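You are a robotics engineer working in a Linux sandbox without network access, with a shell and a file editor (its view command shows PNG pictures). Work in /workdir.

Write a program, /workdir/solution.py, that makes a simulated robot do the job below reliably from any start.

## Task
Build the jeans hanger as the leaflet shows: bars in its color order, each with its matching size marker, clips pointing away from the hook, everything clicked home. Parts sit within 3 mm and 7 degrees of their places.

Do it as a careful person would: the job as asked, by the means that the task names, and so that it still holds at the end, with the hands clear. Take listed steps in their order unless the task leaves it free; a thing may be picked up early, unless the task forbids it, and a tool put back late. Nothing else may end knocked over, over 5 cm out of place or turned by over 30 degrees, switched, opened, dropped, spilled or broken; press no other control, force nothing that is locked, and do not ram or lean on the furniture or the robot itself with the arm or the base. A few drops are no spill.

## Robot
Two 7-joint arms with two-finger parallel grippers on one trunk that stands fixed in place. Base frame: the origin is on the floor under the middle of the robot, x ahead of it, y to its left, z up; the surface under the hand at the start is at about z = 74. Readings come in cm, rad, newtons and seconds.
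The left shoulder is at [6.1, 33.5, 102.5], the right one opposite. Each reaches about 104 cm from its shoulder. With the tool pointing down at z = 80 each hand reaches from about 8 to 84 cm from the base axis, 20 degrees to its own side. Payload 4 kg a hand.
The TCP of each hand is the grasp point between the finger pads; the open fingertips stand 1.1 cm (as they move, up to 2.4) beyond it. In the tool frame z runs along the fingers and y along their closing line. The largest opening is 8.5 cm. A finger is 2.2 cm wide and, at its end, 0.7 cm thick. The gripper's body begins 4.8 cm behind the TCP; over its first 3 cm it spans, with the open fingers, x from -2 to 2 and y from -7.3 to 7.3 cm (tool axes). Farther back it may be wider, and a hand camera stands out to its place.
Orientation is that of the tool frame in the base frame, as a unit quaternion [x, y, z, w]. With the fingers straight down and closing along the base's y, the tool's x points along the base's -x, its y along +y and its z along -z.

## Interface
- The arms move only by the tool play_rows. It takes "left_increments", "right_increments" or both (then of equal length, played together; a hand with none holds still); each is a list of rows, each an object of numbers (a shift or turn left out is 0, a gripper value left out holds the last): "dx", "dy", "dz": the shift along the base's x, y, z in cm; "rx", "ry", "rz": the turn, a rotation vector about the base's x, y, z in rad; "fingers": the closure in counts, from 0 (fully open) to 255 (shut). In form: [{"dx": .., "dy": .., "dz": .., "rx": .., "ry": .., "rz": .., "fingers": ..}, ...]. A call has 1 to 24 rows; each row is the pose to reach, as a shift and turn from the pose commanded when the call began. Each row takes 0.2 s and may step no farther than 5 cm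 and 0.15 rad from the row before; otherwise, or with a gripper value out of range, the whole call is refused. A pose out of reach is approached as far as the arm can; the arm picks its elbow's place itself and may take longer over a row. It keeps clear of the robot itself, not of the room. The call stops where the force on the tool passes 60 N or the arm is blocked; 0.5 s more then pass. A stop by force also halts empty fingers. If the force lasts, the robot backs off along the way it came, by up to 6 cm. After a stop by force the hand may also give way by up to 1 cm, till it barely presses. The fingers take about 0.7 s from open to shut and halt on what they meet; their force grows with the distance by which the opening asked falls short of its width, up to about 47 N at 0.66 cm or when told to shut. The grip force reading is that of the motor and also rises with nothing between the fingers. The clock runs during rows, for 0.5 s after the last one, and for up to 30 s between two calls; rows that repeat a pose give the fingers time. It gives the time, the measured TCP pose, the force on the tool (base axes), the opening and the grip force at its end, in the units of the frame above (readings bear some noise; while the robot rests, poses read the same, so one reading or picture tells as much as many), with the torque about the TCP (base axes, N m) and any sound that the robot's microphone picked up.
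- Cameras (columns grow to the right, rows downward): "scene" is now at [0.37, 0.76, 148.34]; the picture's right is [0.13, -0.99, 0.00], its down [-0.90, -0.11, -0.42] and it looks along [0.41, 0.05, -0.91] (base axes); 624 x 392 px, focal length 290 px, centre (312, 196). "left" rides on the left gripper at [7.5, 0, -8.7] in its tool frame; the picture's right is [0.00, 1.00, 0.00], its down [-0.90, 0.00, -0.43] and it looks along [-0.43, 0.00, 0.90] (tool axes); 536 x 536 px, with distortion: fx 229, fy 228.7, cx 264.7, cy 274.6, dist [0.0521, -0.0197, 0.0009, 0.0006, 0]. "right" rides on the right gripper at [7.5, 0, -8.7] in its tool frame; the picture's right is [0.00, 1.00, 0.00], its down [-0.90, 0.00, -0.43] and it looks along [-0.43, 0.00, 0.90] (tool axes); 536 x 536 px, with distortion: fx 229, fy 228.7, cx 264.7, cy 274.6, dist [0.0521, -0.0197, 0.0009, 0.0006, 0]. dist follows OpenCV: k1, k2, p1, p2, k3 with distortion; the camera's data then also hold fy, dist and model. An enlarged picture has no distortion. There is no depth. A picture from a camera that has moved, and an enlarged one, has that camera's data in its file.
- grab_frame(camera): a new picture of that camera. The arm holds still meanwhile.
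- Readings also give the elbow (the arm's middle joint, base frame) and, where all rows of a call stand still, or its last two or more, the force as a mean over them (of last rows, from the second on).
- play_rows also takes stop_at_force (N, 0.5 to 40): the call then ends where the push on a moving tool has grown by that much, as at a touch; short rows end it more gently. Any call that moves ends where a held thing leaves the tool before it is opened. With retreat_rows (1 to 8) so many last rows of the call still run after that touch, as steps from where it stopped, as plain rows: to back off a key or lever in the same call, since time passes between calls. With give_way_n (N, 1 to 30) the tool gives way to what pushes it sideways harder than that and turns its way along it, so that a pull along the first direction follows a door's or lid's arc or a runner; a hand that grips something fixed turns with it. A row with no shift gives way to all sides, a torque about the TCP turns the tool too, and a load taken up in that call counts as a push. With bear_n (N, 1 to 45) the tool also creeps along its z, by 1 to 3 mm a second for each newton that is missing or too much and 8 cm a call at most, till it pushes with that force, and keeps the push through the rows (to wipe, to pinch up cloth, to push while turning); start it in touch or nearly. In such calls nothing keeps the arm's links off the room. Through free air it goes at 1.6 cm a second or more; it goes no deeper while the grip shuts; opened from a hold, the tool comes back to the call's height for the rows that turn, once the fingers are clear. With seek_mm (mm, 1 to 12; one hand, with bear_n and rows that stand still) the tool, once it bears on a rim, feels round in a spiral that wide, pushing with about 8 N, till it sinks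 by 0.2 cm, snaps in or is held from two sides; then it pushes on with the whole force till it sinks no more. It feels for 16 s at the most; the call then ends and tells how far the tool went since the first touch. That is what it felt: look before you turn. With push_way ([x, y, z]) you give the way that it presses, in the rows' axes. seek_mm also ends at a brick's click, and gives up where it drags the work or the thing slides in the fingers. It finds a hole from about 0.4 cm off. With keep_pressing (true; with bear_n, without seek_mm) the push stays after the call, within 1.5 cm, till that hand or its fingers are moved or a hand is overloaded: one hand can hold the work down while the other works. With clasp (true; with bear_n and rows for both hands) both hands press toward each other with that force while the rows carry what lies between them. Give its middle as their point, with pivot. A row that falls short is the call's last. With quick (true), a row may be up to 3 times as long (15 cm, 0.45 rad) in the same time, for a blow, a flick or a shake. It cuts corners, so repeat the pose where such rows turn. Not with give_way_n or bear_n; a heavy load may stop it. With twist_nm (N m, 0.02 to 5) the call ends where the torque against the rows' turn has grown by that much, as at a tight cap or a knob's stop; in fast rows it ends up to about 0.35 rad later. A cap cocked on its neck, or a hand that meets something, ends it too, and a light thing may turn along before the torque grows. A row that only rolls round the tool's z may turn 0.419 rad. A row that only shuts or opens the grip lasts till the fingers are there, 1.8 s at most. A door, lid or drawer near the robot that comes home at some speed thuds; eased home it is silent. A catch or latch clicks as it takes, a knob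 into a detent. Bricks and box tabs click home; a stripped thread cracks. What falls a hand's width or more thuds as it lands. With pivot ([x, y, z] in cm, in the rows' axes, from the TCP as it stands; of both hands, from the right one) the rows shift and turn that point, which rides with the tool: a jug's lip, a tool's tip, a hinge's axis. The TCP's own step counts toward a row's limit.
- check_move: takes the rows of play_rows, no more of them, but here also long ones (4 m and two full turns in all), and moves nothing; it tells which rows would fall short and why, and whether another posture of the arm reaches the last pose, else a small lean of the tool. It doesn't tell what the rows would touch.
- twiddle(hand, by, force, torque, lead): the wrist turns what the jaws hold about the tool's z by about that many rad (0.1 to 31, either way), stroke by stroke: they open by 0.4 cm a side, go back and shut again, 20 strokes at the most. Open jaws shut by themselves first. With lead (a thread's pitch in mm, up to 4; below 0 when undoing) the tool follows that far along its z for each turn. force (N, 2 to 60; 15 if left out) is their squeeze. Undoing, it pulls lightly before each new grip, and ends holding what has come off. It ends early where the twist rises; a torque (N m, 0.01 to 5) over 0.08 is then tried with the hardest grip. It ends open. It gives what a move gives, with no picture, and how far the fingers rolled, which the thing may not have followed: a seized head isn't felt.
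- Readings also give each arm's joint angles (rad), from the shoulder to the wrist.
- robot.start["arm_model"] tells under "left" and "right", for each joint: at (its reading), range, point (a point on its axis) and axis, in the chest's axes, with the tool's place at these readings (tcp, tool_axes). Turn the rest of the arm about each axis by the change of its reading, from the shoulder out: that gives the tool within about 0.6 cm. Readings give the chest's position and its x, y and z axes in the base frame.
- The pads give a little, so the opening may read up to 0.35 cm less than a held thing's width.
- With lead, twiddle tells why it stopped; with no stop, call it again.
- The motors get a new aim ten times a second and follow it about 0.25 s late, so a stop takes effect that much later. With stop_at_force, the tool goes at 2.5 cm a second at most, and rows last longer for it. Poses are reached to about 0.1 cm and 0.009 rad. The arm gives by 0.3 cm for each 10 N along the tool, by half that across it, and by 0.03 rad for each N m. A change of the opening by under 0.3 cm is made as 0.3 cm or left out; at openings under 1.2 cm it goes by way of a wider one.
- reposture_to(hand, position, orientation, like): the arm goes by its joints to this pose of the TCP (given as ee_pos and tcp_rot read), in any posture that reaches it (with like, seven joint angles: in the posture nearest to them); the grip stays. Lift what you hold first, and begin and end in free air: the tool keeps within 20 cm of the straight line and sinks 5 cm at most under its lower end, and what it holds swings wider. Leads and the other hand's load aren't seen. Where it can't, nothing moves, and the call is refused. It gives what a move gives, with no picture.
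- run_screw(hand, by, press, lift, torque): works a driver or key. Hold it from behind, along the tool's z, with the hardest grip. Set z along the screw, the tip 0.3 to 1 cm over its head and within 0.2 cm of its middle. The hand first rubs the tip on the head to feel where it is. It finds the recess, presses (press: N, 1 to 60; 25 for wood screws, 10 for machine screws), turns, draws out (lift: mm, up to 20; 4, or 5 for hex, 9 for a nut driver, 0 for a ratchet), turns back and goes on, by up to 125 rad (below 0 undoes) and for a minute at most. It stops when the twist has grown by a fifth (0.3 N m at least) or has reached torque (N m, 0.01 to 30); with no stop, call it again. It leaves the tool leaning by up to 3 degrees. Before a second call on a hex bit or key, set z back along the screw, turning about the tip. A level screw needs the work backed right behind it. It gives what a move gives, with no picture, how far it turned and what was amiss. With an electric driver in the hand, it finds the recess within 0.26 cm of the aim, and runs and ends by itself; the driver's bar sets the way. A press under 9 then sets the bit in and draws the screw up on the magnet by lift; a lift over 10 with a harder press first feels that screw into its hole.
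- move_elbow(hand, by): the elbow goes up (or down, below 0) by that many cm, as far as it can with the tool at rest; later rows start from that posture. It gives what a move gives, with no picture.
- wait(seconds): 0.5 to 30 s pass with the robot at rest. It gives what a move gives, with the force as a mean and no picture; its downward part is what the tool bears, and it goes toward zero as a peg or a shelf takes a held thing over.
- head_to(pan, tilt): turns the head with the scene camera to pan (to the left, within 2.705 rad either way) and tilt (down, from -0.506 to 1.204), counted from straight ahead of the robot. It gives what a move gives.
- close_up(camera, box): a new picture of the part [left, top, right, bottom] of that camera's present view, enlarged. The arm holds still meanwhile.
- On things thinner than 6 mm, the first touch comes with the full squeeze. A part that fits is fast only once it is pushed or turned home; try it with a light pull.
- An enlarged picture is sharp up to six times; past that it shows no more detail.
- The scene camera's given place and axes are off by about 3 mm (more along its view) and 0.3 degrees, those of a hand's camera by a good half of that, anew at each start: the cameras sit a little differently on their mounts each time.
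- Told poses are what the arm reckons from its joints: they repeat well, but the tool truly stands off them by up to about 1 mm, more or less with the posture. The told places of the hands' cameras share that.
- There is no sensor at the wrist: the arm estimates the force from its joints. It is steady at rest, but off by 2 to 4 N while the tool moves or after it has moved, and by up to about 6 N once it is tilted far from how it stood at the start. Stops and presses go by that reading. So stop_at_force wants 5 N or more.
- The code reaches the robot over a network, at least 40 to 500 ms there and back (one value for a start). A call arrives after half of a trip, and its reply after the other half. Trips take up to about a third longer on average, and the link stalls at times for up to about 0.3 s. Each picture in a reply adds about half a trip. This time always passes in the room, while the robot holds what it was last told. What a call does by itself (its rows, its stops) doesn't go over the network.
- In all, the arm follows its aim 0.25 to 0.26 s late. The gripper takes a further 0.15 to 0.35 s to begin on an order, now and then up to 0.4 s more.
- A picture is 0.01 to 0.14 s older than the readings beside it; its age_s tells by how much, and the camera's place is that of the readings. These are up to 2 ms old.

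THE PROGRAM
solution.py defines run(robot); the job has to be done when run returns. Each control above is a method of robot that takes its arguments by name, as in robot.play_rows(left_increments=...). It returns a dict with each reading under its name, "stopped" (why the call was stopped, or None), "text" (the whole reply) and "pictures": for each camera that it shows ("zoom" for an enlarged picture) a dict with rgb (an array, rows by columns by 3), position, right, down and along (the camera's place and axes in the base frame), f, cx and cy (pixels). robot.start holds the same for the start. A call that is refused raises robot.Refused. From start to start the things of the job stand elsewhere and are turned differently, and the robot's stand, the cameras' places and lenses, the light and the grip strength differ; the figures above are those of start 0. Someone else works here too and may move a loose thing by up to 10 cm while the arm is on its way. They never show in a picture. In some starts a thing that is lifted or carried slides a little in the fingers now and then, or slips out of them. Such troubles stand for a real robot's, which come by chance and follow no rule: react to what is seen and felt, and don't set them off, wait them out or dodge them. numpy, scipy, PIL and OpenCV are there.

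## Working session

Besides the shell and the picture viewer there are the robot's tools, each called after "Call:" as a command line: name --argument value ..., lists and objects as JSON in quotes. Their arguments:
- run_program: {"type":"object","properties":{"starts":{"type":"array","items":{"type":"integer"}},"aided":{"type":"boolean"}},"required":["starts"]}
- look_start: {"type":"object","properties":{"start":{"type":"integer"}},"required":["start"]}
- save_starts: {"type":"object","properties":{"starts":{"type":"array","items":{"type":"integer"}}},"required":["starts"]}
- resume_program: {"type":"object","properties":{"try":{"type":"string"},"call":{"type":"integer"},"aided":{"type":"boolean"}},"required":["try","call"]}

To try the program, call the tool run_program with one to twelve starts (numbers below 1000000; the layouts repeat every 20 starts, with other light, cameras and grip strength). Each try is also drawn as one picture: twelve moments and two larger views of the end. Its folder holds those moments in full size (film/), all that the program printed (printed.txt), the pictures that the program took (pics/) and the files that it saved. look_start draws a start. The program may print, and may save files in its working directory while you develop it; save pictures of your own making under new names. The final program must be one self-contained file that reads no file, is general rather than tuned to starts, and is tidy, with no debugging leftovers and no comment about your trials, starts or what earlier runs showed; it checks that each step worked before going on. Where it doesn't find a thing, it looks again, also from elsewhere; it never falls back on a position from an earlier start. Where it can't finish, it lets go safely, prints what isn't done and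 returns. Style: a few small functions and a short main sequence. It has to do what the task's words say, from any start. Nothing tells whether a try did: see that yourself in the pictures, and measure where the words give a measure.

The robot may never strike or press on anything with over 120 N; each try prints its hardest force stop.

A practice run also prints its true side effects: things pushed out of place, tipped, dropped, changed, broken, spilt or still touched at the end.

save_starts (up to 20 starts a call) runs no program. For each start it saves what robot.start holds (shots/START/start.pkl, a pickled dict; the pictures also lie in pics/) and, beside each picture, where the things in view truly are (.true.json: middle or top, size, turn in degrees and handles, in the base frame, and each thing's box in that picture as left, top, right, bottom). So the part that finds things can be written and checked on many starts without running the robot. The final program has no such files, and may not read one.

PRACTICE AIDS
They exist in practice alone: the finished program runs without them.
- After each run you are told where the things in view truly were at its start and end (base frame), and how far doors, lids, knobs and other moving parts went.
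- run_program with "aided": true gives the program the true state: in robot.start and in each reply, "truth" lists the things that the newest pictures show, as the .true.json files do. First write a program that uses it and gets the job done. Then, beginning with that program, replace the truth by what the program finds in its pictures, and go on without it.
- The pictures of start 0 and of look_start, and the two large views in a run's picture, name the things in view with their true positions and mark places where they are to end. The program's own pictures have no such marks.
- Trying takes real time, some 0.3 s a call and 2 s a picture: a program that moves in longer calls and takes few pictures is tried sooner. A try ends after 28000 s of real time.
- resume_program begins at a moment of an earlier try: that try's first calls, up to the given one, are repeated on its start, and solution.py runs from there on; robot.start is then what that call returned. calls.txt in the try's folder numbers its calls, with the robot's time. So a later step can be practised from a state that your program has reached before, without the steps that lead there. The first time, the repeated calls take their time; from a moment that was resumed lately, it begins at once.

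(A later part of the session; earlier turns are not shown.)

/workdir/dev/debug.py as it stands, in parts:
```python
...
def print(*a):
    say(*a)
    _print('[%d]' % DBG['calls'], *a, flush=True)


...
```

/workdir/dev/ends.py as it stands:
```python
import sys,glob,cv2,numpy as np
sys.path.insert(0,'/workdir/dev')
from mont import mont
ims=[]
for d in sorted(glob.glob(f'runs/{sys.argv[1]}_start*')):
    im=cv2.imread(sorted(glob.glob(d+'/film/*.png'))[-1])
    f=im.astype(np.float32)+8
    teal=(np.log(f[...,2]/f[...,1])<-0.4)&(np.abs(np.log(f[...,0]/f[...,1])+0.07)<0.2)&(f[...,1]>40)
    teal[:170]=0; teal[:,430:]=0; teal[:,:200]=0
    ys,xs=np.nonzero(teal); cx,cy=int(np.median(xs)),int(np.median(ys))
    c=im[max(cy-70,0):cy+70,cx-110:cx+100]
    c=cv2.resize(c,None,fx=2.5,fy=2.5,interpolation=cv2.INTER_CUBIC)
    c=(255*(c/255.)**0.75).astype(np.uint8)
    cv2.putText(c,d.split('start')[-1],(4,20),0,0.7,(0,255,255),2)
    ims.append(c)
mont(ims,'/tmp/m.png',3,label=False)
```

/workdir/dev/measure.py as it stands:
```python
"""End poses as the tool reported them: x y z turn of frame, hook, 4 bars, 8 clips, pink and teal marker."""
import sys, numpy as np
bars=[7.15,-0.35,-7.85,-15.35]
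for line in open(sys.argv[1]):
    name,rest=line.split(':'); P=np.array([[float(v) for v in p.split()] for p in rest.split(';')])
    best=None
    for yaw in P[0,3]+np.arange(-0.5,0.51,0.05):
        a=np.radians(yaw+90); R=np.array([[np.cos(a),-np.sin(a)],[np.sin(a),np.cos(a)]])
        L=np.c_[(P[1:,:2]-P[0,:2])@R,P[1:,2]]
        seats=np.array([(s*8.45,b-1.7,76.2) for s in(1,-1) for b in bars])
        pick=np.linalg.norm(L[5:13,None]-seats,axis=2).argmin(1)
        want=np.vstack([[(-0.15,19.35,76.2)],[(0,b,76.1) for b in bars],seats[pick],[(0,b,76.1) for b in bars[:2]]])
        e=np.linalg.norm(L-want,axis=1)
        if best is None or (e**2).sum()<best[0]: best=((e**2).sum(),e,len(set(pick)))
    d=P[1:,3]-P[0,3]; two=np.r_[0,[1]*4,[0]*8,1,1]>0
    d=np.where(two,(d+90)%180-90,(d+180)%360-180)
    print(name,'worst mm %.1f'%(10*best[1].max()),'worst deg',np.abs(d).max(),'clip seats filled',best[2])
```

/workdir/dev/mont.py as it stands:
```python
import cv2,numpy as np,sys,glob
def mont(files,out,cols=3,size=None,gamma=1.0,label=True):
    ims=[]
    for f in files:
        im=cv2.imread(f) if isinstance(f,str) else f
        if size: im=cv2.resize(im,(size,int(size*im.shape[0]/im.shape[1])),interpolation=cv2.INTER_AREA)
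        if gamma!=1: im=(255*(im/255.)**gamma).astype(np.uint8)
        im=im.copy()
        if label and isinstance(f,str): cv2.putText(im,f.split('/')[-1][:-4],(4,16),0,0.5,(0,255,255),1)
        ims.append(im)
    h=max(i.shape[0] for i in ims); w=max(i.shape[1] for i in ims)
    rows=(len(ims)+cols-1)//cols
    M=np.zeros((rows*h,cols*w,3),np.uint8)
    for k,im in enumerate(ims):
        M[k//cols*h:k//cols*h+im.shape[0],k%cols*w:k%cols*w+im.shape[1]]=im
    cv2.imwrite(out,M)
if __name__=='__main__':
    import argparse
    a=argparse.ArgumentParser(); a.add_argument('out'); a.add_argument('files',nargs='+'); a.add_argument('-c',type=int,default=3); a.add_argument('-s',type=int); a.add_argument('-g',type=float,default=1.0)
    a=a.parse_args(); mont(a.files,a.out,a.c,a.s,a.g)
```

Call:
run_program --starts '[318240,77561,640982,25304,199426,853747,412069,566891,93313,281635,707157,964478]'

```text
start 318240: the program ran to its end; ended at 1130 s after 687 calls; force stops 0; side effects: none; picture: runs/032_start318240/film.png
truly, at the start (base frame, cm): hanger frame middle [45.1, 4.4, 75.4], turned -90.0 degrees; hanger hook middle [34.5, 26.1, 75.7], turned -90.0 degrees; pink hanger bar middle [45.1, 39.5, 75.3], turned -90.0 degrees; teal hanger bar middle [45.1, 48.5, 75.3], turned -90.0 degrees; yellow hanger bar middle [45.1, 35.0, 75.3], turned -90.0 degrees; purple hanger bar middle [45.1, 44.0, 75.3], turned -90.0 degrees; hanger clip middle [38.8, -21.4, 75.8], turned -84.0 degrees; hanger clip middle [44.7, -21.4, 75.8], turned -98.0 degrees; hanger clip middle [53.0, -18.0, 75.6], turned -13.0 degrees; hanger clip middle [63.7, -24.9, 75.3], turned 38.0 degrees; hanger clip middle [38.4, -30.4, 75.8], turned -98.0 degrees;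 hanger clip middle [47.6, -29.7, 75.6], turned 92.0 degrees; hanger clip middle [51.1, -37.6, 75.0], turned 153.0 degrees; hanger clip middle [59.9, -31.7, 75.6], turned 3.0 degrees; pink size marker middle [30.2, -17.4, 75.7], turned -37.0 degrees; teal size marker middle [34.4, -37.6, 75.0], turned -18.0 degrees
truly, at the end (base frame, cm): hanger frame middle [45.1, 3.9, 75.4], turned -90.0 degrees; hanger hook middle [45.0, 23.2, 76.2], turned -90.0 degrees; pink hanger bar middle [45.1, 11.0, 76.1], turned -90.0 degrees; teal hanger bar middle [45.1, 3.5, 76.1], turned -90.0 degrees; yellow hanger bar middle [45.1, -4.0, 76.1], turned -90.0 degrees; purple hanger bar middle [45.1, -11.5, 76.1], turned -90.0 degrees; hanger clip middle [36.6, 1.8, 76.2], turned -90.0 degrees; hanger clip middle [36.6, -5.7, 76.2], turned -90.0 degrees; hanger clip middle [53.6, 9.3, 76.2], turned -90.0 degrees; hanger clip middle [53.6, -5.7, 76.2], turned -90.0 degrees; hanger clip middle [36.6, 9.3, 76.2], turned -90.0 degrees; hanger clip middle [36.6, -13.2, 76.2], turned -90.0 degrees; hanger clip middle [53.6, 1.8, 76.2], turned -90.0 degrees; hanger clip middle [53.6, -13.2, 76.2], turned -90.0 degrees; pink size marker middle [45.1, 11.0, 76.1], turned -90.0 degrees; teal size marker middle [45.1, 3.5, 76.1], turned 90.0 degrees
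Looking again: the teal marker slipped out of the fingers.
The hanger is built.

start 77561: the program ran to its end; ended at 999 s after 690 calls; force stops 0; side effects: none; picture: runs/032_start77561/film.png
truly, at the start (base frame, cm): hanger frame middle [50.5, 4.8, 75.4], turned -90.0 degrees; hanger hook middle [40.1, 26.6, 75.7], turned -90.0 degrees; pink hanger bar middle [50.8, 39.9, 75.3], turned -90.0 degrees; teal hanger bar middle [50.9, 48.9, 75.3], turned -90.0 degrees; yellow hanger bar middle [50.8, 35.4, 75.3], turned -90.0 degrees; purple hanger bar middle [50.8, 44.4, 75.3], turned -90.0 degrees; hanger clip middle [42.8, -19.9, 75.6], turned 102.0 degrees; hanger clip middle [49.9, -21.0, 75.8], turned -98.0 degrees; hanger clip middle [55.1, -23.0, 75.6], turned 96.0 degrees; hanger clip middle [61.6, -19.7, 75.6], turned 31.0 degrees; hanger clip middle [43.6, -29.9, 75.8], turned -98.0 degrees; hanger clip middle [49.2, -30.5, 75.6], turned 81.0 degrees; hanger clip middle [54.0, -36.9, 75.4], turned -70.0 degrees; hanger clip middle [63.0, -32.9, 75.6], turned 109.0 degrees; pink size marker middle [32.6, -21.6, 75.4], turned 115.0 degrees; teal size marker middle [44.3, -36.4, 75.4], turned -121.0 degrees
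truly, at the end (base frame, cm): hanger frame middle [50.5, 4.2, 75.4], turned -90.0 degrees; hanger hook middle [50.5, 23.6, 76.2], turned -90.0 degrees; pink hanger bar middle [50.6, 11.4, 76.1], turned -90.0 degrees; teal hanger bar middle [50.5, 3.9, 76.1], turned -90.0 degrees; yellow hanger bar middle [50.5, -3.6, 76.1], turned -90.0 degrees; purple hanger bar middle [50.4, -11.1, 76.1], turned -90.0 degrees; hanger clip middle [41.9, -12.8, 76.2], turned -90.0 degrees; hanger clip middle [42.0, 9.7, 76.2], turned -91.0 degrees; hanger clip middle [59.0, 9.6, 76.2], turned -91.0 degrees; hanger clip middle [59.0, 2.1, 76.2], turned -90.0 degrees; hanger clip middle [42.0, 2.2, 76.2], turned -90.0 degrees; hanger clip middle [42.0, -5.3, 76.2], turned -90.0 degrees; hanger clip middle [58.9, -5.4, 76.2], turned -91.0 degrees; hanger clip middle [58.9, -12.9, 76.2], turned -90.0 degrees; pink size marker middle [50.6, 11.4, 76.1], turned 90.0 degrees; teal size marker middle [50.5, 3.9, 76.1], turned -91.0 degrees
Looking again: the fingers missed the black clip.
Looking again: the right arm was stopped on its way.
The hanger is built.

start 640982: the program ran to its end; ended at 1125 s after 730 calls; force stops 0; side effects: none; picture: runs/032_start640982/film.png
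truly, at the start (base frame, cm): hanger frame middle [55.1, -0.7, 75.4], turned -90.0 degrees; hanger hook middle [44.5, 21.1, 75.7], turned -90.0 degrees; pink hanger bar middle [55.1, 34.5, 75.3], turned -90.0 degrees; teal hanger bar middle [61.0, 42.7, 75.3], turned 86.0 degrees; yellow hanger bar middle [55.1, 30.0, 75.3], turned -90.0 degrees; purple hanger bar middle [55.1, 39.0, 75.3], turned -90.0 degrees; hanger clip middle [47.9, -21.3, 75.6], turned 0.0 degrees; hanger clip middle [54.7, -26.4, 75.8], turned -98.0 degrees; hanger clip middle [61.3, -26.4, 75.8], turned -87.0 degrees; hanger clip middle [76.2, -28.5, 75.0], turned 123.0 degrees; hanger clip middle [50.0, -36.2, 75.6], turned 111.0 degrees; hanger clip middle [55.6, -37.1, 75.6], turned -75.0 degrees; hanger clip middle [61.4, -35.4, 75.8], turned -84.0 degrees; hanger clip middle [72.9, -35.3, 75.4], turned -29.0 degrees; pink size marker middle [42.1, -28.8, 75.7], turned -90.0 degrees; teal size marker middle [43.8, -38.1, 75.7], turned -18.0 degrees
truly, at the end (base frame, cm): hanger frame middle [55.2, -1.2, 75.4], turned -89.0 degrees; hanger hook middle [54.8, 18.2, 76.2], turned -89.0 degrees; pink hanger bar middle [55.1, 6.0, 76.1], turned -89.0 degrees; teal hanger bar middle [55.2, -1.5, 76.1], turned 91.0 degrees; yellow hanger bar middle [55.3, -9.0, 76.1], turned -89.0 degrees; purple hanger bar middle [55.4, -16.5, 76.1], turned 91.0 degrees; hanger clip middle [46.9, -18.3, 76.2], turned -90.0 degrees; hanger clip middle [46.8, -10.8, 76.2], turned -90.0 degrees; hanger clip middle [46.6, 4.2, 76.2], turned -89.0 degrees; hanger clip middle [63.8, -10.6, 76.2], turned -89.0 degrees; hanger clip middle [63.6, 4.4, 76.2], turned -89.0 degrees; hanger clip middle [63.7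, -3.1, 76.2], turned -89.0 degrees; hanger clip middle [46.7, -3.3, 76.2], turned -89.0 degrees; hanger clip middle [63.9, -18.1, 76.2], turned -89.0 degrees; pink size marker middle [55.1, 6.0, 76.1], turned -89.0 degrees; teal size marker middle [55.2, -1.5, 76.1], turned -89.0 degrees
Looking again: the black clip slipped out of the fingers.
Looking again: the yellow marker slipped out of the fingers.
The hanger is built.

start 25304: the program ran to its end; ended at 1039 s after 634 calls; force stops 0; side effects: none; picture: runs/032_start25304/film.png
truly, at the start (base frame, cm): hanger frame middle [40.1, -0.6, 75.4], turned -90.0 degrees; hanger hook middle [29.5, 21.1, 75.7], turned -90.0 degrees; pink hanger bar middle [40.1, 34.5, 75.3], turned -90.0 degrees; teal hanger bar middle [44.7, 43.4, 75.3], turned -96.0 degrees; yellow hanger bar middle [34.6, 29.8, 75.3], turned 89.0 degrees; purple hanger bar middle [51.2, 38.6, 75.3], turned -91.0 degrees; hanger clip middle [33.4, -24.9, 75.6], turned -50.0 degrees; hanger clip middle [39.7, -26.4, 75.8], turned -98.0 degrees; hanger clip middle [46.3, -26.4, 75.8], turned -87.0 degrees; hanger clip middle [58.0, -26.0, 75.4], turned -120.0 degrees; hanger clip middle [32.4, -38.7, 75.6], turned -129.0 degrees; hanger clip middle [40.0, -35.4, 75.8], turned -87.0 degrees; hanger clip middle [45.9, -33.6, 75.6], turned -24.0 degrees; hanger clip middle [53.6, -35.7, 75.6], turned 154.0 degrees; pink size marker middle [25.9, -28.1, 75.7], turned 101.0 degrees; teal size marker middle [49.8, -42.0, 75.4], turned -114.0 degrees
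truly, at the end (base frame, cm): hanger frame middle [40.2, -0.7, 75.4], turned -90.0 degrees; hanger hook middle [40.1, 18.6, 76.2], turned -90.0 degrees; pink hanger bar middle [40.2, 6.4, 76.1], turned -90.0 degrees; teal hanger bar middle [40.2, -1.1, 76.1], turned -90.0 degrees; yellow hanger bar middle [40.2, -8.6, 76.1], turned 90.0 degrees; purple hanger bar middle [40.2, -16.1, 76.1], turned -90.0 degrees; hanger clip middle [31.7, -17.8, 76.2], turned -89.0 degrees; hanger clip middle [31.7, -2.8, 76.2], turned -90.0 degrees; hanger clip middle [31.7, -10.3, 76.2], turned -90.0 degrees; hanger clip middle [48.7, 4.7, 76.2], turned -90.0 degrees; hanger clip middle [48.6, -17.8, 76.2], turned -90.0 degrees; hanger clip middle [31.7, 4.7, 76.2], turned -90.0 degrees; hanger clip middle [48.7, -10.3, 76.2], turned -90.0 degrees; hanger clip middle [48.7, -2.8, 76.2], turned -90.0 degrees; pink size marker middle [40.2, 6.4, 76.1], turned 90.0 degrees; teal size marker middle [40.2, -1.1, 76.1], turned -90.0 degrees
The hanger is built.

start 199426: the program ran to its end; ended at 944 s after 622 calls; force stops 0; side effects: none; picture: runs/032_start199426/film.png
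truly, at the start (base frame, cm): hanger frame middle [50.1, 4.4, 75.4], turned -90.0 degrees; hanger hook middle [39.5, 26.1, 75.7], turned -90.0 degrees; pink hanger bar middle [50.1, 39.5, 75.3], turned -90.0 degrees; teal hanger bar middle [50.1, 48.5, 75.3], turned -90.0 degrees; yellow hanger bar middle [50.1, 35.0, 75.3], turned -90.0 degrees; purple hanger bar middle [50.1, 44.0, 75.3], turned -90.0 degrees; hanger clip middle [33.2, -25.8, 75.5], turned -179.0 degrees; hanger clip middle [49.7, -21.4, 75.8], turned -98.0 degrees; hanger clip middle [56.3, -21.4, 75.8], turned -87.0 degrees; hanger clip middle [65.6, -18.9, 75.6], turned -75.0 degrees; hanger clip middle [43.4, -30.4, 75.8], turned -98.0 degrees; hanger clip middle [50.0, -30.4, 75.8], turned -87.0 degrees; hanger clip middle [60.4, -37.1, 75.4], turned 20.0 degrees; hanger clip middle [62.3, -30.4, 75.8], turned -98.0 degrees; pink size marker middle [39.6, -23.4, 75.7], turned -5.0 degrees; teal size marker middle [35.5, -42.1, 75.1], turned -84.0 degrees
truly, at the end (base frame, cm): hanger frame middle [49.9, 3.8, 75.4], turned -90.0 degrees; hanger hook middle [49.9, 23.1, 76.2], turned -90.0 degrees; pink hanger bar middle [49.9, 10.9, 76.1], turned -90.0 degrees; teal hanger bar middle [49.9, 3.4, 76.1], turned -90.0 degrees; yellow hanger bar middle [49.8, -4.1, 76.1], turned -90.0 degrees; purple hanger bar middle [49.8, -11.6, 76.1], turned -90.0 degrees; hanger clip middle [58.4, 1.7, 76.2], turned -90.0 degrees; hanger clip middle [41.3, -13.2, 76.2], turned -91.0 degrees; hanger clip middle [41.4, 1.8, 76.2], turned -90.0 degrees; hanger clip middle [58.3, -5.8, 76.2], turned -91.0 degrees; hanger clip middle [41.3, -5.7, 76.2], turned -90.0 degrees; hanger clip middle [41.4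, 9.3, 76.2], turned -91.0 degrees; hanger clip middle [58.3, -13.3, 76.2], turned -90.0 degrees; hanger clip middle [58.4, 9.2, 76.2], turned -91.0 degrees; pink size marker middle [49.9, 10.9, 76.1], turned -91.0 degrees; teal size marker middle [49.9, 3.4, 76.1], turned -91.0 degrees
The hanger is built.

start 853747: the program ran to its end; ended at 1256 s after 762 calls; force stops 0; side effects: none; picture: runs/032_start853747/film.png
truly, at the start (base frame, cm): hanger frame middle [50.1, -0.6, 75.4], turned -90.0 degrees; hanger hook middle [39.5, 21.1, 75.7], turned -90.0 degrees; pink hanger bar middle [50.1, 34.5, 75.3], turned -90.0 degrees; teal hanger bar middle [50.1, 43.5, 75.3], turned -90.0 degrees; yellow hanger bar middle [50.1, 30.0, 75.3], turned -90.0 degrees; purple hanger bar middle [50.1, 39.0, 75.3], turned -90.0 degrees; hanger clip middle [34.6, -26.2, 75.6], turned -137.0 degrees; hanger clip middle [50.8, -24.5, 75.6], turned 71.0 degrees; hanger clip middle [56.3, -26.4, 75.8], turned -87.0 degrees; hanger clip middle [63.7, -29.4, 75.6], turned 88.0 degrees; hanger clip middle [43.4, -35.4, 75.8], turned -98.0 degrees; hanger clip middle [52.9, -34.4, 75.6], turned -90.0 degrees; hanger clip middle [58.2, -34.1, 75.6], turned -89.0 degrees; hanger clip middle [64.7, -39.1, 75.6], turned -74.0 degrees; pink size marker middle [32.3, -8.1, 75.4], turned 34.0 degrees; teal size marker middle [40.7, -40.9, 75.7], turned -179.0 degrees
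truly, at the end (base frame, cm): hanger frame middle [50.3, -0.6, 75.4], turned -90.0 degrees; hanger hook middle [50.2, 18.8, 76.2], turned -90.0 degrees; pink hanger bar middle [50.3, 6.6, 76.1], turned -90.0 degrees; teal hanger bar middle [50.3, -0.9, 76.1], turned -90.0 degrees; yellow hanger bar middle [50.3, -8.4, 76.1], turned -90.0 degrees; purple hanger bar middle [50.3, -15.9, 76.1], turned -90.0 degrees; hanger clip middle [58.8, 4.9, 76.2], turned -90.0 degrees; hanger clip middle [41.8, -10.1, 76.2], turned -90.0 degrees; hanger clip middle [41.8, 4.9, 76.2], turned -90.0 degrees; hanger clip middle [41.8, -17.6, 76.2], turned -90.0 degrees; hanger clip middle [41.8, -2.6, 76.2], turned -90.0 degrees; hanger clip middle [58.8, -10.1, 76.2], turned -90.0 degrees; hanger clip middle [58.8, -2.6, 76.2], turned -90.0 degrees; hanger clip middle [58.8, -17.6, 76.2], turned -90.0 degrees; pink size marker middle [50.3, 6.6, 76.1], turned 90.0 degrees; teal size marker middle [50.3, -0.9, 76.1], turned -90.0 degrees
Looking again: the black hook slipped out of the fingers.
Looking again: the yellow bar slipped out of the fingers.
Looking again: the fingers missed the black clip.
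The hanger is built.

start 412069: the program ran to its end; ended at 1024 s after 729 calls; force stops 0; side effects: none; picture: runs/032_start412069/film.png
truly, at the start (base frame, cm): hanger frame middle [45.1, -0.6, 75.4], turned -90.0 degrees; hanger hook middle [34.5, 24.1, 75.7], turned -4.0 degrees; pink hanger bar middle [45.1, 34.5, 75.3], turned -90.0 degrees; teal hanger bar middle [45.1, 43.5, 75.3], turned -90.0 degrees; yellow hanger bar middle [45.1, 30.0, 75.3], turned -90.0 degrees; purple hanger bar middle [45.1, 39.0, 75.3], turned -90.0 degrees; hanger clip middle [38.1, -32.8, 75.6], turned -15.0 degrees; hanger clip middle [44.7, -26.4, 75.8], turned -98.0 degrees; hanger clip middle [51.3, -26.4, 75.8], turned -87.0 degrees; hanger clip middle [58.7, -21.8, 75.6], turned 13.0 degrees; hanger clip middle [58.8, -33.1, 75.6], turned 22.0 degrees; hanger clip middle [38.8, -38.2, 75.6], turned 163.0 degrees; hanger clip middle [51.4, -35.4, 75.8], turned -84.0 degrees; hanger clip middle [57.2, -39.7, 75.6], turned 25.0 degrees; pink size marker middle [39.4, -23.8, 75.7], turned -133.0 degrees; teal size marker middle [45.9, -35.3, 75.7], turned -146.0 degrees
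truly, at the end (base frame, cm): hanger frame middle [45.0, -1.3, 75.4], turned -91.0 degrees; hanger hook middle [45.2, 18.0, 76.2], turned -91.0 degrees; pink hanger bar middle [45.1, 5.8, 76.1], turned -91.0 degrees; teal hanger bar middle [45.0, -1.7, 76.1], turned -91.0 degrees; yellow hanger bar middle [44.9, -9.2, 76.1], turned -91.0 degrees; purple hanger bar middle [44.8, -16.7, 76.1], turned -91.0 degrees; hanger clip middle [53.5, -3.5, 76.2], turned -91.0 degrees; hanger clip middle [36.4, -10.7, 76.2], turned -91.0 degrees; hanger clip middle [36.6, 4.3, 76.2], turned -91.0 degrees; hanger clip middle [53.6, 4.0, 76.2], turned -91.0 degrees; hanger clip middle [53.4, -11.0, 76.2], turned -91.0 degrees; hanger clip middle [36.3, -18.2, 76.2], turned -90.0 degrees; hanger clip middle [36.5, -3.2, 76.2], turned -90.0 degrees; hanger clip middle [53.3, -18.5, 76.2], turned -91.0 degrees; pink size marker middle [45.1, 5.8, 76.1], turned -91.0 degrees; teal size marker middle [45.0, -1.7, 76.1], turned -91.0 degrees
Looking again: the pink bar doesn't click.
Looking again: the black clip slipped out of the fingers.
The hanger is built.

start 566891: the program ran to its end; ended at 1122 s after 674 calls; force stops 0; side effects: none; picture: runs/032_start566891/film.png
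truly, at the start (base frame, cm): hanger frame middle [50.1, 9.4, 75.4], turned -90.0 degrees; hanger hook middle [56.3, 32.3, 75.7], turned 172.0 degrees; pink hanger bar middle [45.4, 44.9, 75.3], turned -88.0 degrees; teal hanger bar middle [50.1, 53.5, 75.3], turned -90.0 degrees; yellow hanger bar middle [50.1, 40.0, 75.3], turned -90.0 degrees; purple hanger bar middle [50.1, 49.0, 75.3], turned -90.0 degrees; hanger clip middle [39.4, -17.5, 75.6], turned 61.0 degrees; hanger clip middle [49.5, -12.6, 75.6], turned -39.0 degrees; hanger clip middle [56.3, -16.4, 75.8], turned -87.0 degrees; hanger clip middle [75.0, -21.9, 75.0], turned 101.0 degrees; hanger clip middle [40.1, -24.3, 75.6], turned -179.0 degrees; hanger clip middle [49.6, -30.9, 75.6], turned -57.0 degrees; hanger clip middle [60.3, -28.7, 75.6], turned -113.0 degrees; hanger clip middle [67.4, -30.2, 75.5], turned -10.0 degrees; pink size marker middle [32.3, 6.9, 75.4], turned 164.0 degrees; teal size marker middle [47.9, -23.8, 75.7], turned -130.0 degrees
truly, at the end (base frame, cm): hanger frame middle [50.0, 9.0, 75.4], turned -90.0 degrees; hanger hook middle [49.9, 28.3, 76.2], turned -90.0 degrees; pink hanger bar middle [50.0, 16.1, 76.1], turned -90.0 degrees; teal hanger bar middle [50.0, 8.6, 76.1], turned -90.0 degrees; yellow hanger bar middle [50.1, 1.1, 76.1], turned -90.0 degrees; purple hanger bar middle [50.1, -6.4, 76.1], turned -90.0 degrees; hanger clip middle [41.5, 6.9, 76.2], turned -90.0 degrees; hanger clip middle [41.6, -8.1, 76.2], turned -90.0 degrees; hanger clip middle [41.5, 14.4, 76.2], turned -90.0 degrees; hanger clip middle [58.6, -0.6, 76.2], turned -90.0 degrees; hanger clip middle [41.6, -0.6, 76.2], turned -90.0 degrees; hanger clip middle [58.5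, 6.9, 76.2], turned -90.0 degrees; hanger clip middle [58.5, 14.4, 76.2], turned -90.0 degrees; hanger clip middle [58.6, -8.1, 76.2], turned -90.0 degrees; pink size marker middle [50.0, 16.1, 76.1], turned 90.0 degrees; teal size marker middle [50.0, 8.6, 76.1], turned -90.0 degrees
The hanger is built.

start 93313: the program ran to its end; ended at 1551 s after 956 calls; force stops 0; side effects: none; picture: runs/032_start93313/film.png
truly, at the start (base frame, cm): hanger frame middle [40.1, -0.6, 75.4], turned -90.0 degrees; hanger hook middle [29.5, 21.1, 75.7], turned -90.0 degrees; pink hanger bar middle [40.1, 34.5, 75.3], turned -90.0 degrees; teal hanger bar middle [40.1, 43.5, 75.3], turned -90.0 degrees; yellow hanger bar middle [40.1, 30.0, 75.3], turned -90.0 degrees; purple hanger bar middle [40.1, 39.0, 75.3], turned -90.0 degrees; hanger clip middle [31.9, -27.0, 75.6], turned -49.0 degrees; hanger clip middle [38.3, -25.9, 75.6], turned -61.0 degrees; hanger clip middle [46.7, -22.8, 75.6], turned -96.0 degrees; hanger clip middle [67.3, -32.2, 75.0], turned 149.0 degrees; hanger clip middle [33.4, -35.4, 75.8], turned -98.0 degrees; hanger clip middle [37.2, -33.6, 75.6], turned -95.0 degrees; hanger clip middle [45.7, -37.0, 75.6], turned -39.0 degrees; hanger clip middle [52.3, -35.4, 75.8], turned -98.0 degrees; pink size marker middle [23.0, -28.0, 75.4], turned 135.0 degrees; teal size marker middle [23.0, -38.4, 75.5], turned 56.0 degrees
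truly, at the end (base frame, cm): hanger frame middle [40.3, -0.6, 75.4], turned -90.0 degrees; hanger hook middle [40.0, 18.7, 76.2], turned -90.0 degrees; pink hanger bar middle [40.2, 6.5, 76.1], turned -90.0 degrees; teal hanger bar middle [40.3, -1.0, 76.1], turned -90.0 degrees; yellow hanger bar middle [40.3, -8.5, 76.1], turned -90.0 degrees; purple hanger bar middle [40.4, -16.0, 76.1], turned -90.0 degrees; hanger clip middle [48.7, 4.9, 76.2], turned -90.0 degrees; hanger clip middle [31.9, -17.7, 76.2], turned -90.0 degrees; hanger clip middle [48.7, -2.6, 76.2], turned -92.0 degrees; hanger clip middle [48.9, -10.1, 76.2], turned -90.0 degrees; hanger clip middle [31.8, -2.7, 76.2], turned -90.0 degrees; hanger clip middle [48.9, -17.6, 76.2], turned -90.0 degrees; hanger clip middle [31.8, -10.2, 76.2], turned -90.0 degrees; hanger clip middle [31.7, 4.8, 76.2], turned -89.0 degrees; pink size marker middle [40.2, 6.5, 76.1], turned -89.0 degrees; teal size marker middle [40.3, -1.0, 76.1], turned 91.0 degrees
Looking again: the fingers met something beside the pink bar.
Looking again: the teal bar slipped out of the fingers.
Looking again: the black clip slipped out of the fingers.
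Looking again: the purple marker slipped out of the fingers.
The hanger is built.

start 281635: the program ran to its end; ended at 958 s after 682 calls; force stops 0; side effects: none; picture: runs/032_start281635/film.png
truly, at the start (base frame, cm): hanger frame middle [50.1, -0.6, 75.4], turned -90.0 degrees; hanger hook middle [39.5, 21.1, 75.7], turned -90.0 degrees; pink hanger bar middle [54.5, 33.9, 75.3], turned -92.0 degrees; teal hanger bar middle [50.1, 43.5, 75.3], turned -90.0 degrees; yellow hanger bar middle [50.1, 30.0, 75.3], turned -90.0 degrees; purple hanger bar middle [50.1, 39.0, 75.3], turned -90.0 degrees; hanger clip middle [43.8, -26.4, 75.8], turned -84.0 degrees; hanger clip middle [49.7, -26.4, 75.8], turned -98.0 degrees; hanger clip middle [56.3, -26.4, 75.8], turned -87.0 degrees; hanger clip middle [74.8, -26.9, 75.0], turned -171.0 degrees; hanger clip middle [60.6, -41.5, 75.5], turned 179.0 degrees; hanger clip middle [50.0, -35.4, 75.8], turned -87.0 degrees; hanger clip middle [45.8, -38.9, 75.6], turned 82.0 degrees; hanger clip middle [62.8, -34.2, 75.6], turned 149.0 degrees; pink size marker middle [37.1, -28.8, 75.7], turned -90.0 degrees; teal size marker middle [54.1, -42.7, 75.0], turned 0.0 degrees
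truly, at the end (base frame, cm): hanger frame middle [50.2, -1.1, 75.4], turned -90.0 degrees; hanger hook middle [49.9, 18.2, 76.2], turned -90.0 degrees; pink hanger bar middle [50.2, 6.0, 76.1], turned -90.0 degrees; teal hanger bar middle [50.2, -1.5, 76.1], turned -90.0 degrees; yellow hanger bar middle [50.3, -9.0, 76.1], turned -90.0 degrees; purple hanger bar middle [50.4, -16.5, 76.1], turned -90.0 degrees; hanger clip middle [41.7, 4.2, 76.2], turned -90.0 degrees; hanger clip middle [41.9, -18.3, 76.2], turned -89.0 degrees; hanger clip middle [41.7, -3.3, 76.2], turned -89.0 degrees; hanger clip middle [58.8, -10.6, 76.2], turned -90.0 degrees; hanger clip middle [58.9, -18.1, 76.2], turned -90.0 degrees; hanger clip middle [41.8, -10.8, 76.2], turned -89.0 degrees; hanger clip middle [58.7, 4.4, 76.2], turned -90.0 degrees; hanger clip middle [58.7, -3.1, 76.2], turned -89.0 degrees; pink size marker middle [50.2, 6.0, 76.1], turned -90.0 degrees; teal size marker middle [50.2, -1.5, 76.1], turned 90.0 degrees
Looking again: the black clip slipped out of the fingers.
Looking again: the fingers missed the pink marker.
The hanger is built.

start 707157: the program ran to its end; ended at 1187 s after 631 calls; force stops 0; side effects: none; picture: runs/032_start707157/film.png
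truly, at the start (base frame, cm): hanger frame middle [50.1, -0.7, 75.4], turned -90.0 degrees; hanger hook middle [39.5, 21.1, 75.7], turned -90.0 degrees; pink hanger bar middle [48.3, 34.7, 75.3], turned 92.0 degrees; teal hanger bar middle [50.1, 43.5, 75.3], turned -90.0 degrees; yellow hanger bar middle [50.1, 30.0, 75.3], turned -90.0 degrees; purple hanger bar middle [50.1, 39.0, 75.3], turned -90.0 degrees; hanger clip middle [32.4, -14.1, 75.3], turned -82.0 degrees; hanger clip middle [50.9, -26.3, 75.6], turned 75.0 degrees; hanger clip middle [56.3, -26.4, 75.8], turned -87.0 degrees; hanger clip middle [62.6, -24.5, 75.6], turned -54.0 degrees; hanger clip middle [43.4, -35.4, 75.8], turned -98.0 degrees; hanger clip middle [50.0, -35.4, 75.8], turned -87.0 degrees; hanger clip middle [56.4, -35.4, 75.8], turned -84.0 degrees; hanger clip middle [61.6, -42.1, 75.4], turned -54.0 degrees; pink size marker middle [32.2, -30.3, 75.4], turned 168.0 degrees; teal size marker middle [37.6, -41.6, 75.6], turned 47.0 degrees
truly, at the end (base frame, cm): hanger frame middle [49.9, -0.9, 75.4], turned -89.0 degrees; hanger hook middle [49.5, 18.4, 76.2], turned -89.0 degrees; pink hanger bar middle [49.8, 6.2, 76.1], turned 91.0 degrees; teal hanger bar middle [49.9, -1.3, 76.1], turned -89.0 degrees; yellow hanger bar middle [50.0, -8.8, 76.1], turned -89.0 degrees; purple hanger bar middle [50.1, -16.3, 76.1], turned -89.0 degrees; hanger clip middle [58.5, -10.4, 76.2], turned -89.0 degrees; hanger clip middle [58.3, 4.6, 76.2], turned -90.0 degrees; hanger clip middle [41.3, 4.4, 76.2], turned -89.0 degrees; hanger clip middle [58.4, -2.9, 76.2], turned -89.0 degrees; hanger clip middle [41.4, -3.1, 76.2], turned -89.0 degrees; hanger clip middle [41.5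, -10.6, 76.2], turned -89.0 degrees; hanger clip middle [41.6, -18.1, 76.2], turned -89.0 degrees; hanger clip middle [58.6, -17.9, 76.2], turned -89.0 degrees; pink size marker middle [49.8, 6.2, 76.1], turned -89.0 degrees; teal size marker middle [49.9, -1.3, 76.1], turned 91.0 degrees
The hanger is built.

start 964478: the program ran to its end; ended at 1060 s after 686 calls; force stops 0; side effects: none; picture: runs/032_start964478/film.png
truly, at the start (base frame, cm): hanger frame middle [45.1, 9.4, 75.4], turned -90.0 degrees; hanger hook middle [34.4, 31.1, 75.7], turned -90.0 degrees; pink hanger bar middle [45.1, 44.5, 75.3], turned -90.0 degrees; teal hanger bar middle [45.1, 53.5, 75.3], turned -90.0 degrees; yellow hanger bar middle [45.1, 40.0, 75.3], turned -90.0 degrees; purple hanger bar middle [45.1, 49.0, 75.3], turned -90.0 degrees; hanger clip middle [38.8, -16.4, 75.8], turned -84.0 degrees; hanger clip middle [44.3, -12.1, 75.6], turned -38.0 degrees; hanger clip middle [51.3, -16.4, 75.8], turned -87.0 degrees; hanger clip middle [64.0, -14.7, 75.0], turned 90.0 degrees; hanger clip middle [35.1, -30.0, 75.6], turned 104.0 degrees; hanger clip middle [45.0, -25.4, 75.8], turned -87.0 degrees; hanger clip middle [54.6, -31.8, 75.5], turned 91.0 degrees; hanger clip middle [62.5, -30.0, 75.5], turned -170.0 degrees; pink size marker middle [32.0, -22.8, 75.7], turned 148.0 degrees; teal size marker middle [49.1, -32.3, 75.4], turned -21.0 degrees
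truly, at the end (base frame, cm): hanger frame middle [45.1, 9.0, 75.4], turned -90.0 degrees; hanger hook middle [45.1, 28.3, 76.2], turned -90.0 degrees; pink hanger bar middle [45.1, 16.1, 76.1], turned -90.0 degrees; teal hanger bar middle [45.1, 8.6, 76.1], turned -90.0 degrees; yellow hanger bar middle [45.0, 1.1, 76.1], turned -90.0 degrees; purple hanger bar middle [45.0, -6.4, 76.1], turned -90.0 degrees; hanger clip middle [36.6, 14.5, 76.2], turned -91.0 degrees; hanger clip middle [53.6, 14.3, 76.2], turned -91.0 degrees; hanger clip middle [36.5, -0.5, 76.2], turned -91.0 degrees; hanger clip middle [53.4, -8.2, 76.2], turned -91.0 degrees; hanger clip middle [36.5, -8.0, 76.2], turned -90.0 degrees; hanger clip middle [36.6, 7.0, 76.2], turned -90.0 degrees; hanger clip middle [53.5, -0.7, 76.2], turned -90.0 degrees; hanger clip middle [53.6, 6.8, 76.2], turned -91.0 degrees; pink size marker middle [45.1, 16.1, 76.1], turned 90.0 degrees; teal size marker middle [45.1, 8.6, 76.1], turned -90.0 degrees
Looking again: the black clip isn't where it was.
The hanger is built.
```

```bash
cd /workdir && cmp solution.py dev/solution_029.py && echo same && cat > dev/ends_032.txt <<'EOF'
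318240: 45.1 3.9 75.4 -90;45.0 23.2 76.2 -90;45.1 11.0 76.1 -90;45.1 3.5 76.1 -90;45.1 -4.0 76.1 -90;45.1 -11.5 76.1 -90;36.6 1.8 76.2 -90;36.6 -5.7 76.2 -90;53.6 9.3 76.2 -90;53.6 -5.7 76.2 -90;36.6 9.3 76.2 -90;36.6 -13.2 76.2 -90;53.6 1.8 76.2 -90;53.6 -13.2 76.2 -90;45.1 11.0 76.1 -90;45.1 3.5 76.1 90
77561: 50.5 4.2 75.4 -90;50.5 23.6 76.2 -90;50.6 11.4 76.1 -90;50.5 3.9 76.1 -90;50.5 -3.6 76.1 -90;50.4 -11.1 76.1 -90;41.9 -12.8 76.2 -90;42.0 9.7 76.2 -91;59.0 9.6 76.2 -91;59.0 2.1 76.2 -90;42.0 2.2 76.2 -90;42.0 -5.3 76.2 -90;58.9 -5.4 76.2 -91;58.9 -12.9 76.2 -90;50.6 11.4 76.1 90;50.5 3.9 76.1 -91
640982: 55.2 -1.2 75.4 -89;54.8 18.2 76.2 -89;55.1 6.0 76.1 -89;55.2 -1.5 76.1 91;55.3 -9.0 76.1 -89;55.4 -16.5 76.1 91;46.9 -18.3 76.2 -90;46.8 -10.8 76.2 -90;46.6 4.2 76.2 -89;63.8 -10.6 76.2 -89;63.6 4.4 76.2 -89;63.7 -3.1 76.2 -89;46.7 -3.3 76.2 -89;63.9 -18.1 76.2 -89;55.1 6.0 76.1 -89;55.2 -1.5 76.1 -89
25304: 40.2 -0.7 75.4 -90;40.1 18.6 76.2 -90;40.2 6.4 76.1 -90;40.2 -1.1 76.1 -90;40.2 -8.6 76.1 90;40.2 -16.1 76.1 -90;31.7 -17.8 76.2 -89;31.7 -2.8 76.2 -90;31.7 -10.3 76.2 -90;48.7 4.7 76.2 -90;48.6 -17.8 76.2 -90;31.7 4.7 76.2 -90;48.7 -10.3 76.2 -90;48.7 -2.8 76.2 -90;40.2 6.4 76.1 90;40.2 -1.1 76.1 -90
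199426: 49.9 3.8 75.4 -90;49.9 23.1 76.2 -90;49.9 10.9 76.1 -90;49.9 3.4 76.1 -90;49.8 -4.1 76.1 -90;49.8 -11.6 76.1 -90;58.4 1.7 76.2 -90;41.3 -13.2 76.2 -91;41.4 1.8 76.2 -90;58.3 -5.8 76.2 -91;41.3 -5.7 76.2 -90;41.4 9.3 76.2 -91;58.3 -13.3 76.2 -90;58.4 9.2 76.2 -91;49.9 10.9 76.1 -91;49.9 3.4 76.1 -91
853747: 50.3 -0.6 75.4 -90;50.2 18.8 76.2 -90;50.3 6.6 76.1 -90;50.3 -0.9 76.1 -90;50.3 -8.4 76.1 -90;50.3 -15.9 76.1 -90;58.8 4.9 76.2 -90;41.8 -10.1 76.2 -90;41.8 4.9 76.2 -90;41.8 -17.6 76.2 -90;41.8 -2.6 76.2 -90;58.8 -10.1 76.2 -90;58.8 -2.6 76.2 -90;58.8 -17.6 76.2 -90;50.3 6.6 76.1 90;50.3 -0.9 76.1 -90
412069: 45.0 -1.3 75.4 -91;45.2 18.0 76.2 -91;45.1 5.8 76.1 -91;45.0 -1.7 76.1 -91;44.9 -9.2 76.1 -91;44.8 -16.7 76.1 -91;53.5 -3.5 76.2 -91;36.4 -10.7 76.2 -91;36.6 4.3 76.2 -91;53.6 4.0 76.2 -91;53.4 -11.0 76.2 -91;36.3 -18.2 76.2 -90;36.5 -3.2 76.2 -90;53.3 -18.5 76.2 -91;45.1 5.8 76.1 -91;45.0 -1.7 76.1 -91
566891: 50.0 9.0 75.4 -90;49.9 28.3 76.2 -90;50.0 16.1 76.1 -90;50.0 8.6 76.1 -90;50.1 1.1 76.1 -90;50.1 -6.4 76.1 -90;41.5 6.9 76.2 -90;41.6 -8.1 76.2 -90;41.5 14.4 76.2 -90;58.6 -0.6 76.2 -90;41.6 -0.6 76.2 -90;58.5 6.9 76.2 -90;58.5 14.4 76.2 -90;58.6 -8.1 76.2 -90;50.0 16.1 76.1 90;50.0 8.6 76.1 -90
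93313: 40.3 -0.6 75.4 -90;40.0 18.7 76.2 -90;40.2 6.5 76.1 -90;40.3 -1.0 76.1 -90;40.3 -8.5 76.1 -90;40.4 -16.0 76.1 -90;48.7 4.9 76.2 -90;31.9 -17.7 76.2 -90;48.7 -2.6 76.2 -92;48.9 -10.1 76.2 -90;31.8 -2.7 76.2 -90;48.9 -17.6 76.2 -90;31.8 -10.2 76.2 -90;31.7 4.8 76.2 -89;40.2 6.5 76.1 -89;40.3 -1.0 76.1 91
281635: 50.2 -1.1 75.4 -90;49.9 18.2 76.2 -90;50.2 6.0 76.1 -90;50.2 -1.5 76.1 -90;50.3 -9.0 76.1 -90;50.4 -16.5 76.1 -90;41.7 4.2 76.2 -90;41.9 -18.3 76.2 -89;41.7 -3.3 76.2 -89;58.8 -10.6 76.2 -90;58.9 -18.1 76.2 -90;41.8 -10.8 76.2 -89;58.7 4.4 76.2 -90;58.7 -3.1 76.2 -89;50.2 6.0 76.1 -90;50.2 -1.5 76.1 90
707157: 49.9 -0.9 75.4 -89;49.5 18.4 76.2 -89;49.8 6.2 76.1 91;49.9 -1.3 76.1 -89;50.0 -8.8 76.1 -89;50.1 -16.3 76.1 -89;58.5 -10.4 76.2 -89;58.3 4.6 76.2 -90;41.3 4.4 76.2 -89;58.4 -2.9 76.2 -89;41.4 -3.1 76.2 -89;41.5 -10.6 76.2 -89;41.6 -18.1 76.2 -89;58.6 -17.9 76.2 -89;49.8 6.2 76.1 -89;49.9 -1.3 76.1 91
964478: 45.1 9.0 75.4 -90;45.1 28.3 76.2 -90;45.1 16.1 76.1 -90;45.1 8.6 76.1 -90;45.0 1.1 76.1 -90;45.0 -6.4 76.1 -90;36.6 14.5 76.2 -91;53.6 14.3 76.2 -91;36.5 -0.5 76.2 -91;53.4 -8.2 76.2 -91;36.5 -8.0 76.2 -90;36.6 7.0 76.2 -90;53.5 -0.7 76.2 -90;53.6 6.8 76.2 -91;45.1 16.1 76.1 90;45.1 8.6 76.1 -90
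EOF
python3 dev/measure.py dev/ends_032.txt | tr '\n' ';'; echo; rm -f /tmp/m.png; python3 dev/ends.py 032
cat runs/029_*/printed.txt runs/030_*/printed.txt runs/032_*/printed.txt | sed -E 's/(pink|teal|yellow|purple|black) (bar|clip|marker|hook)/X/' | sort | uniq -c; grep -l slipped runs/029_*/printed.txt runs/030_*/printed.txt runs/032_*/printed.txt | wc -l
python3 - <<'EOF'
import itertools
for d in ('032_start77561','032_start412069'):
    L=[l.split() for l in open(f'/workdir/runs/{d}/calls.txt')]
    g=[(k,list(v)) for k,v in itertools.groupby(L,key=lambda l:l[3])]
    print(d,'re-looks at',[(v[0][0],v[0][1],len(v)) for k,v in g if k=='close_up' and len(v)>3])
EOF
```

```text
same
318240 worst mm 0.8 worst deg 0.0 clip seats filled 8;77561 worst mm 0.8 worst deg 1.0 clip seats filled 8;640982 worst mm 1.0 worst deg 1.0 clip seats filled 8;25304 worst mm 0.8 worst deg 1.0 clip seats filled 8;199426 worst mm 0.9 worst deg 1.0 clip seats filled 8;853747 worst mm 0.9 worst deg 0.0 clip seats filled 8;412069 worst mm 1.1 worst deg 1.0 clip seats filled 8;566891 worst mm 1.4 worst deg 0.0 clip seats filled 8;93313 worst mm 1.2 worst deg 2.0 clip seats filled 8;281635 worst mm 1.0 worst deg 1.0 clip seats filled 8;707157 worst mm 1.0 worst deg 1.0 clip seats filled 8;964478 worst mm 1.0 worst deg 1.0 clip seats filled 8;
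      1 Looking again: the X doesn't click.
      9 Looking again: the X isn't where it was.
     19 Looking again: the X slipped out of the fingers.
      4 Looking again: the fingers met something beside the X.
      5 Looking again: the fingers missed the X.
      2 Looking again: the right arm was stopped on its way.
     36 The hanger is built.
10
032_start77561 re-looks at [('36', '75.5', 26), ('371', '507.4', 11), ('494', '706.2', 9)]
032_start412069 re-looks at [('36', '79.9', 25), ('143', '209.9', 19), ('483', '678.9', 10)]
```

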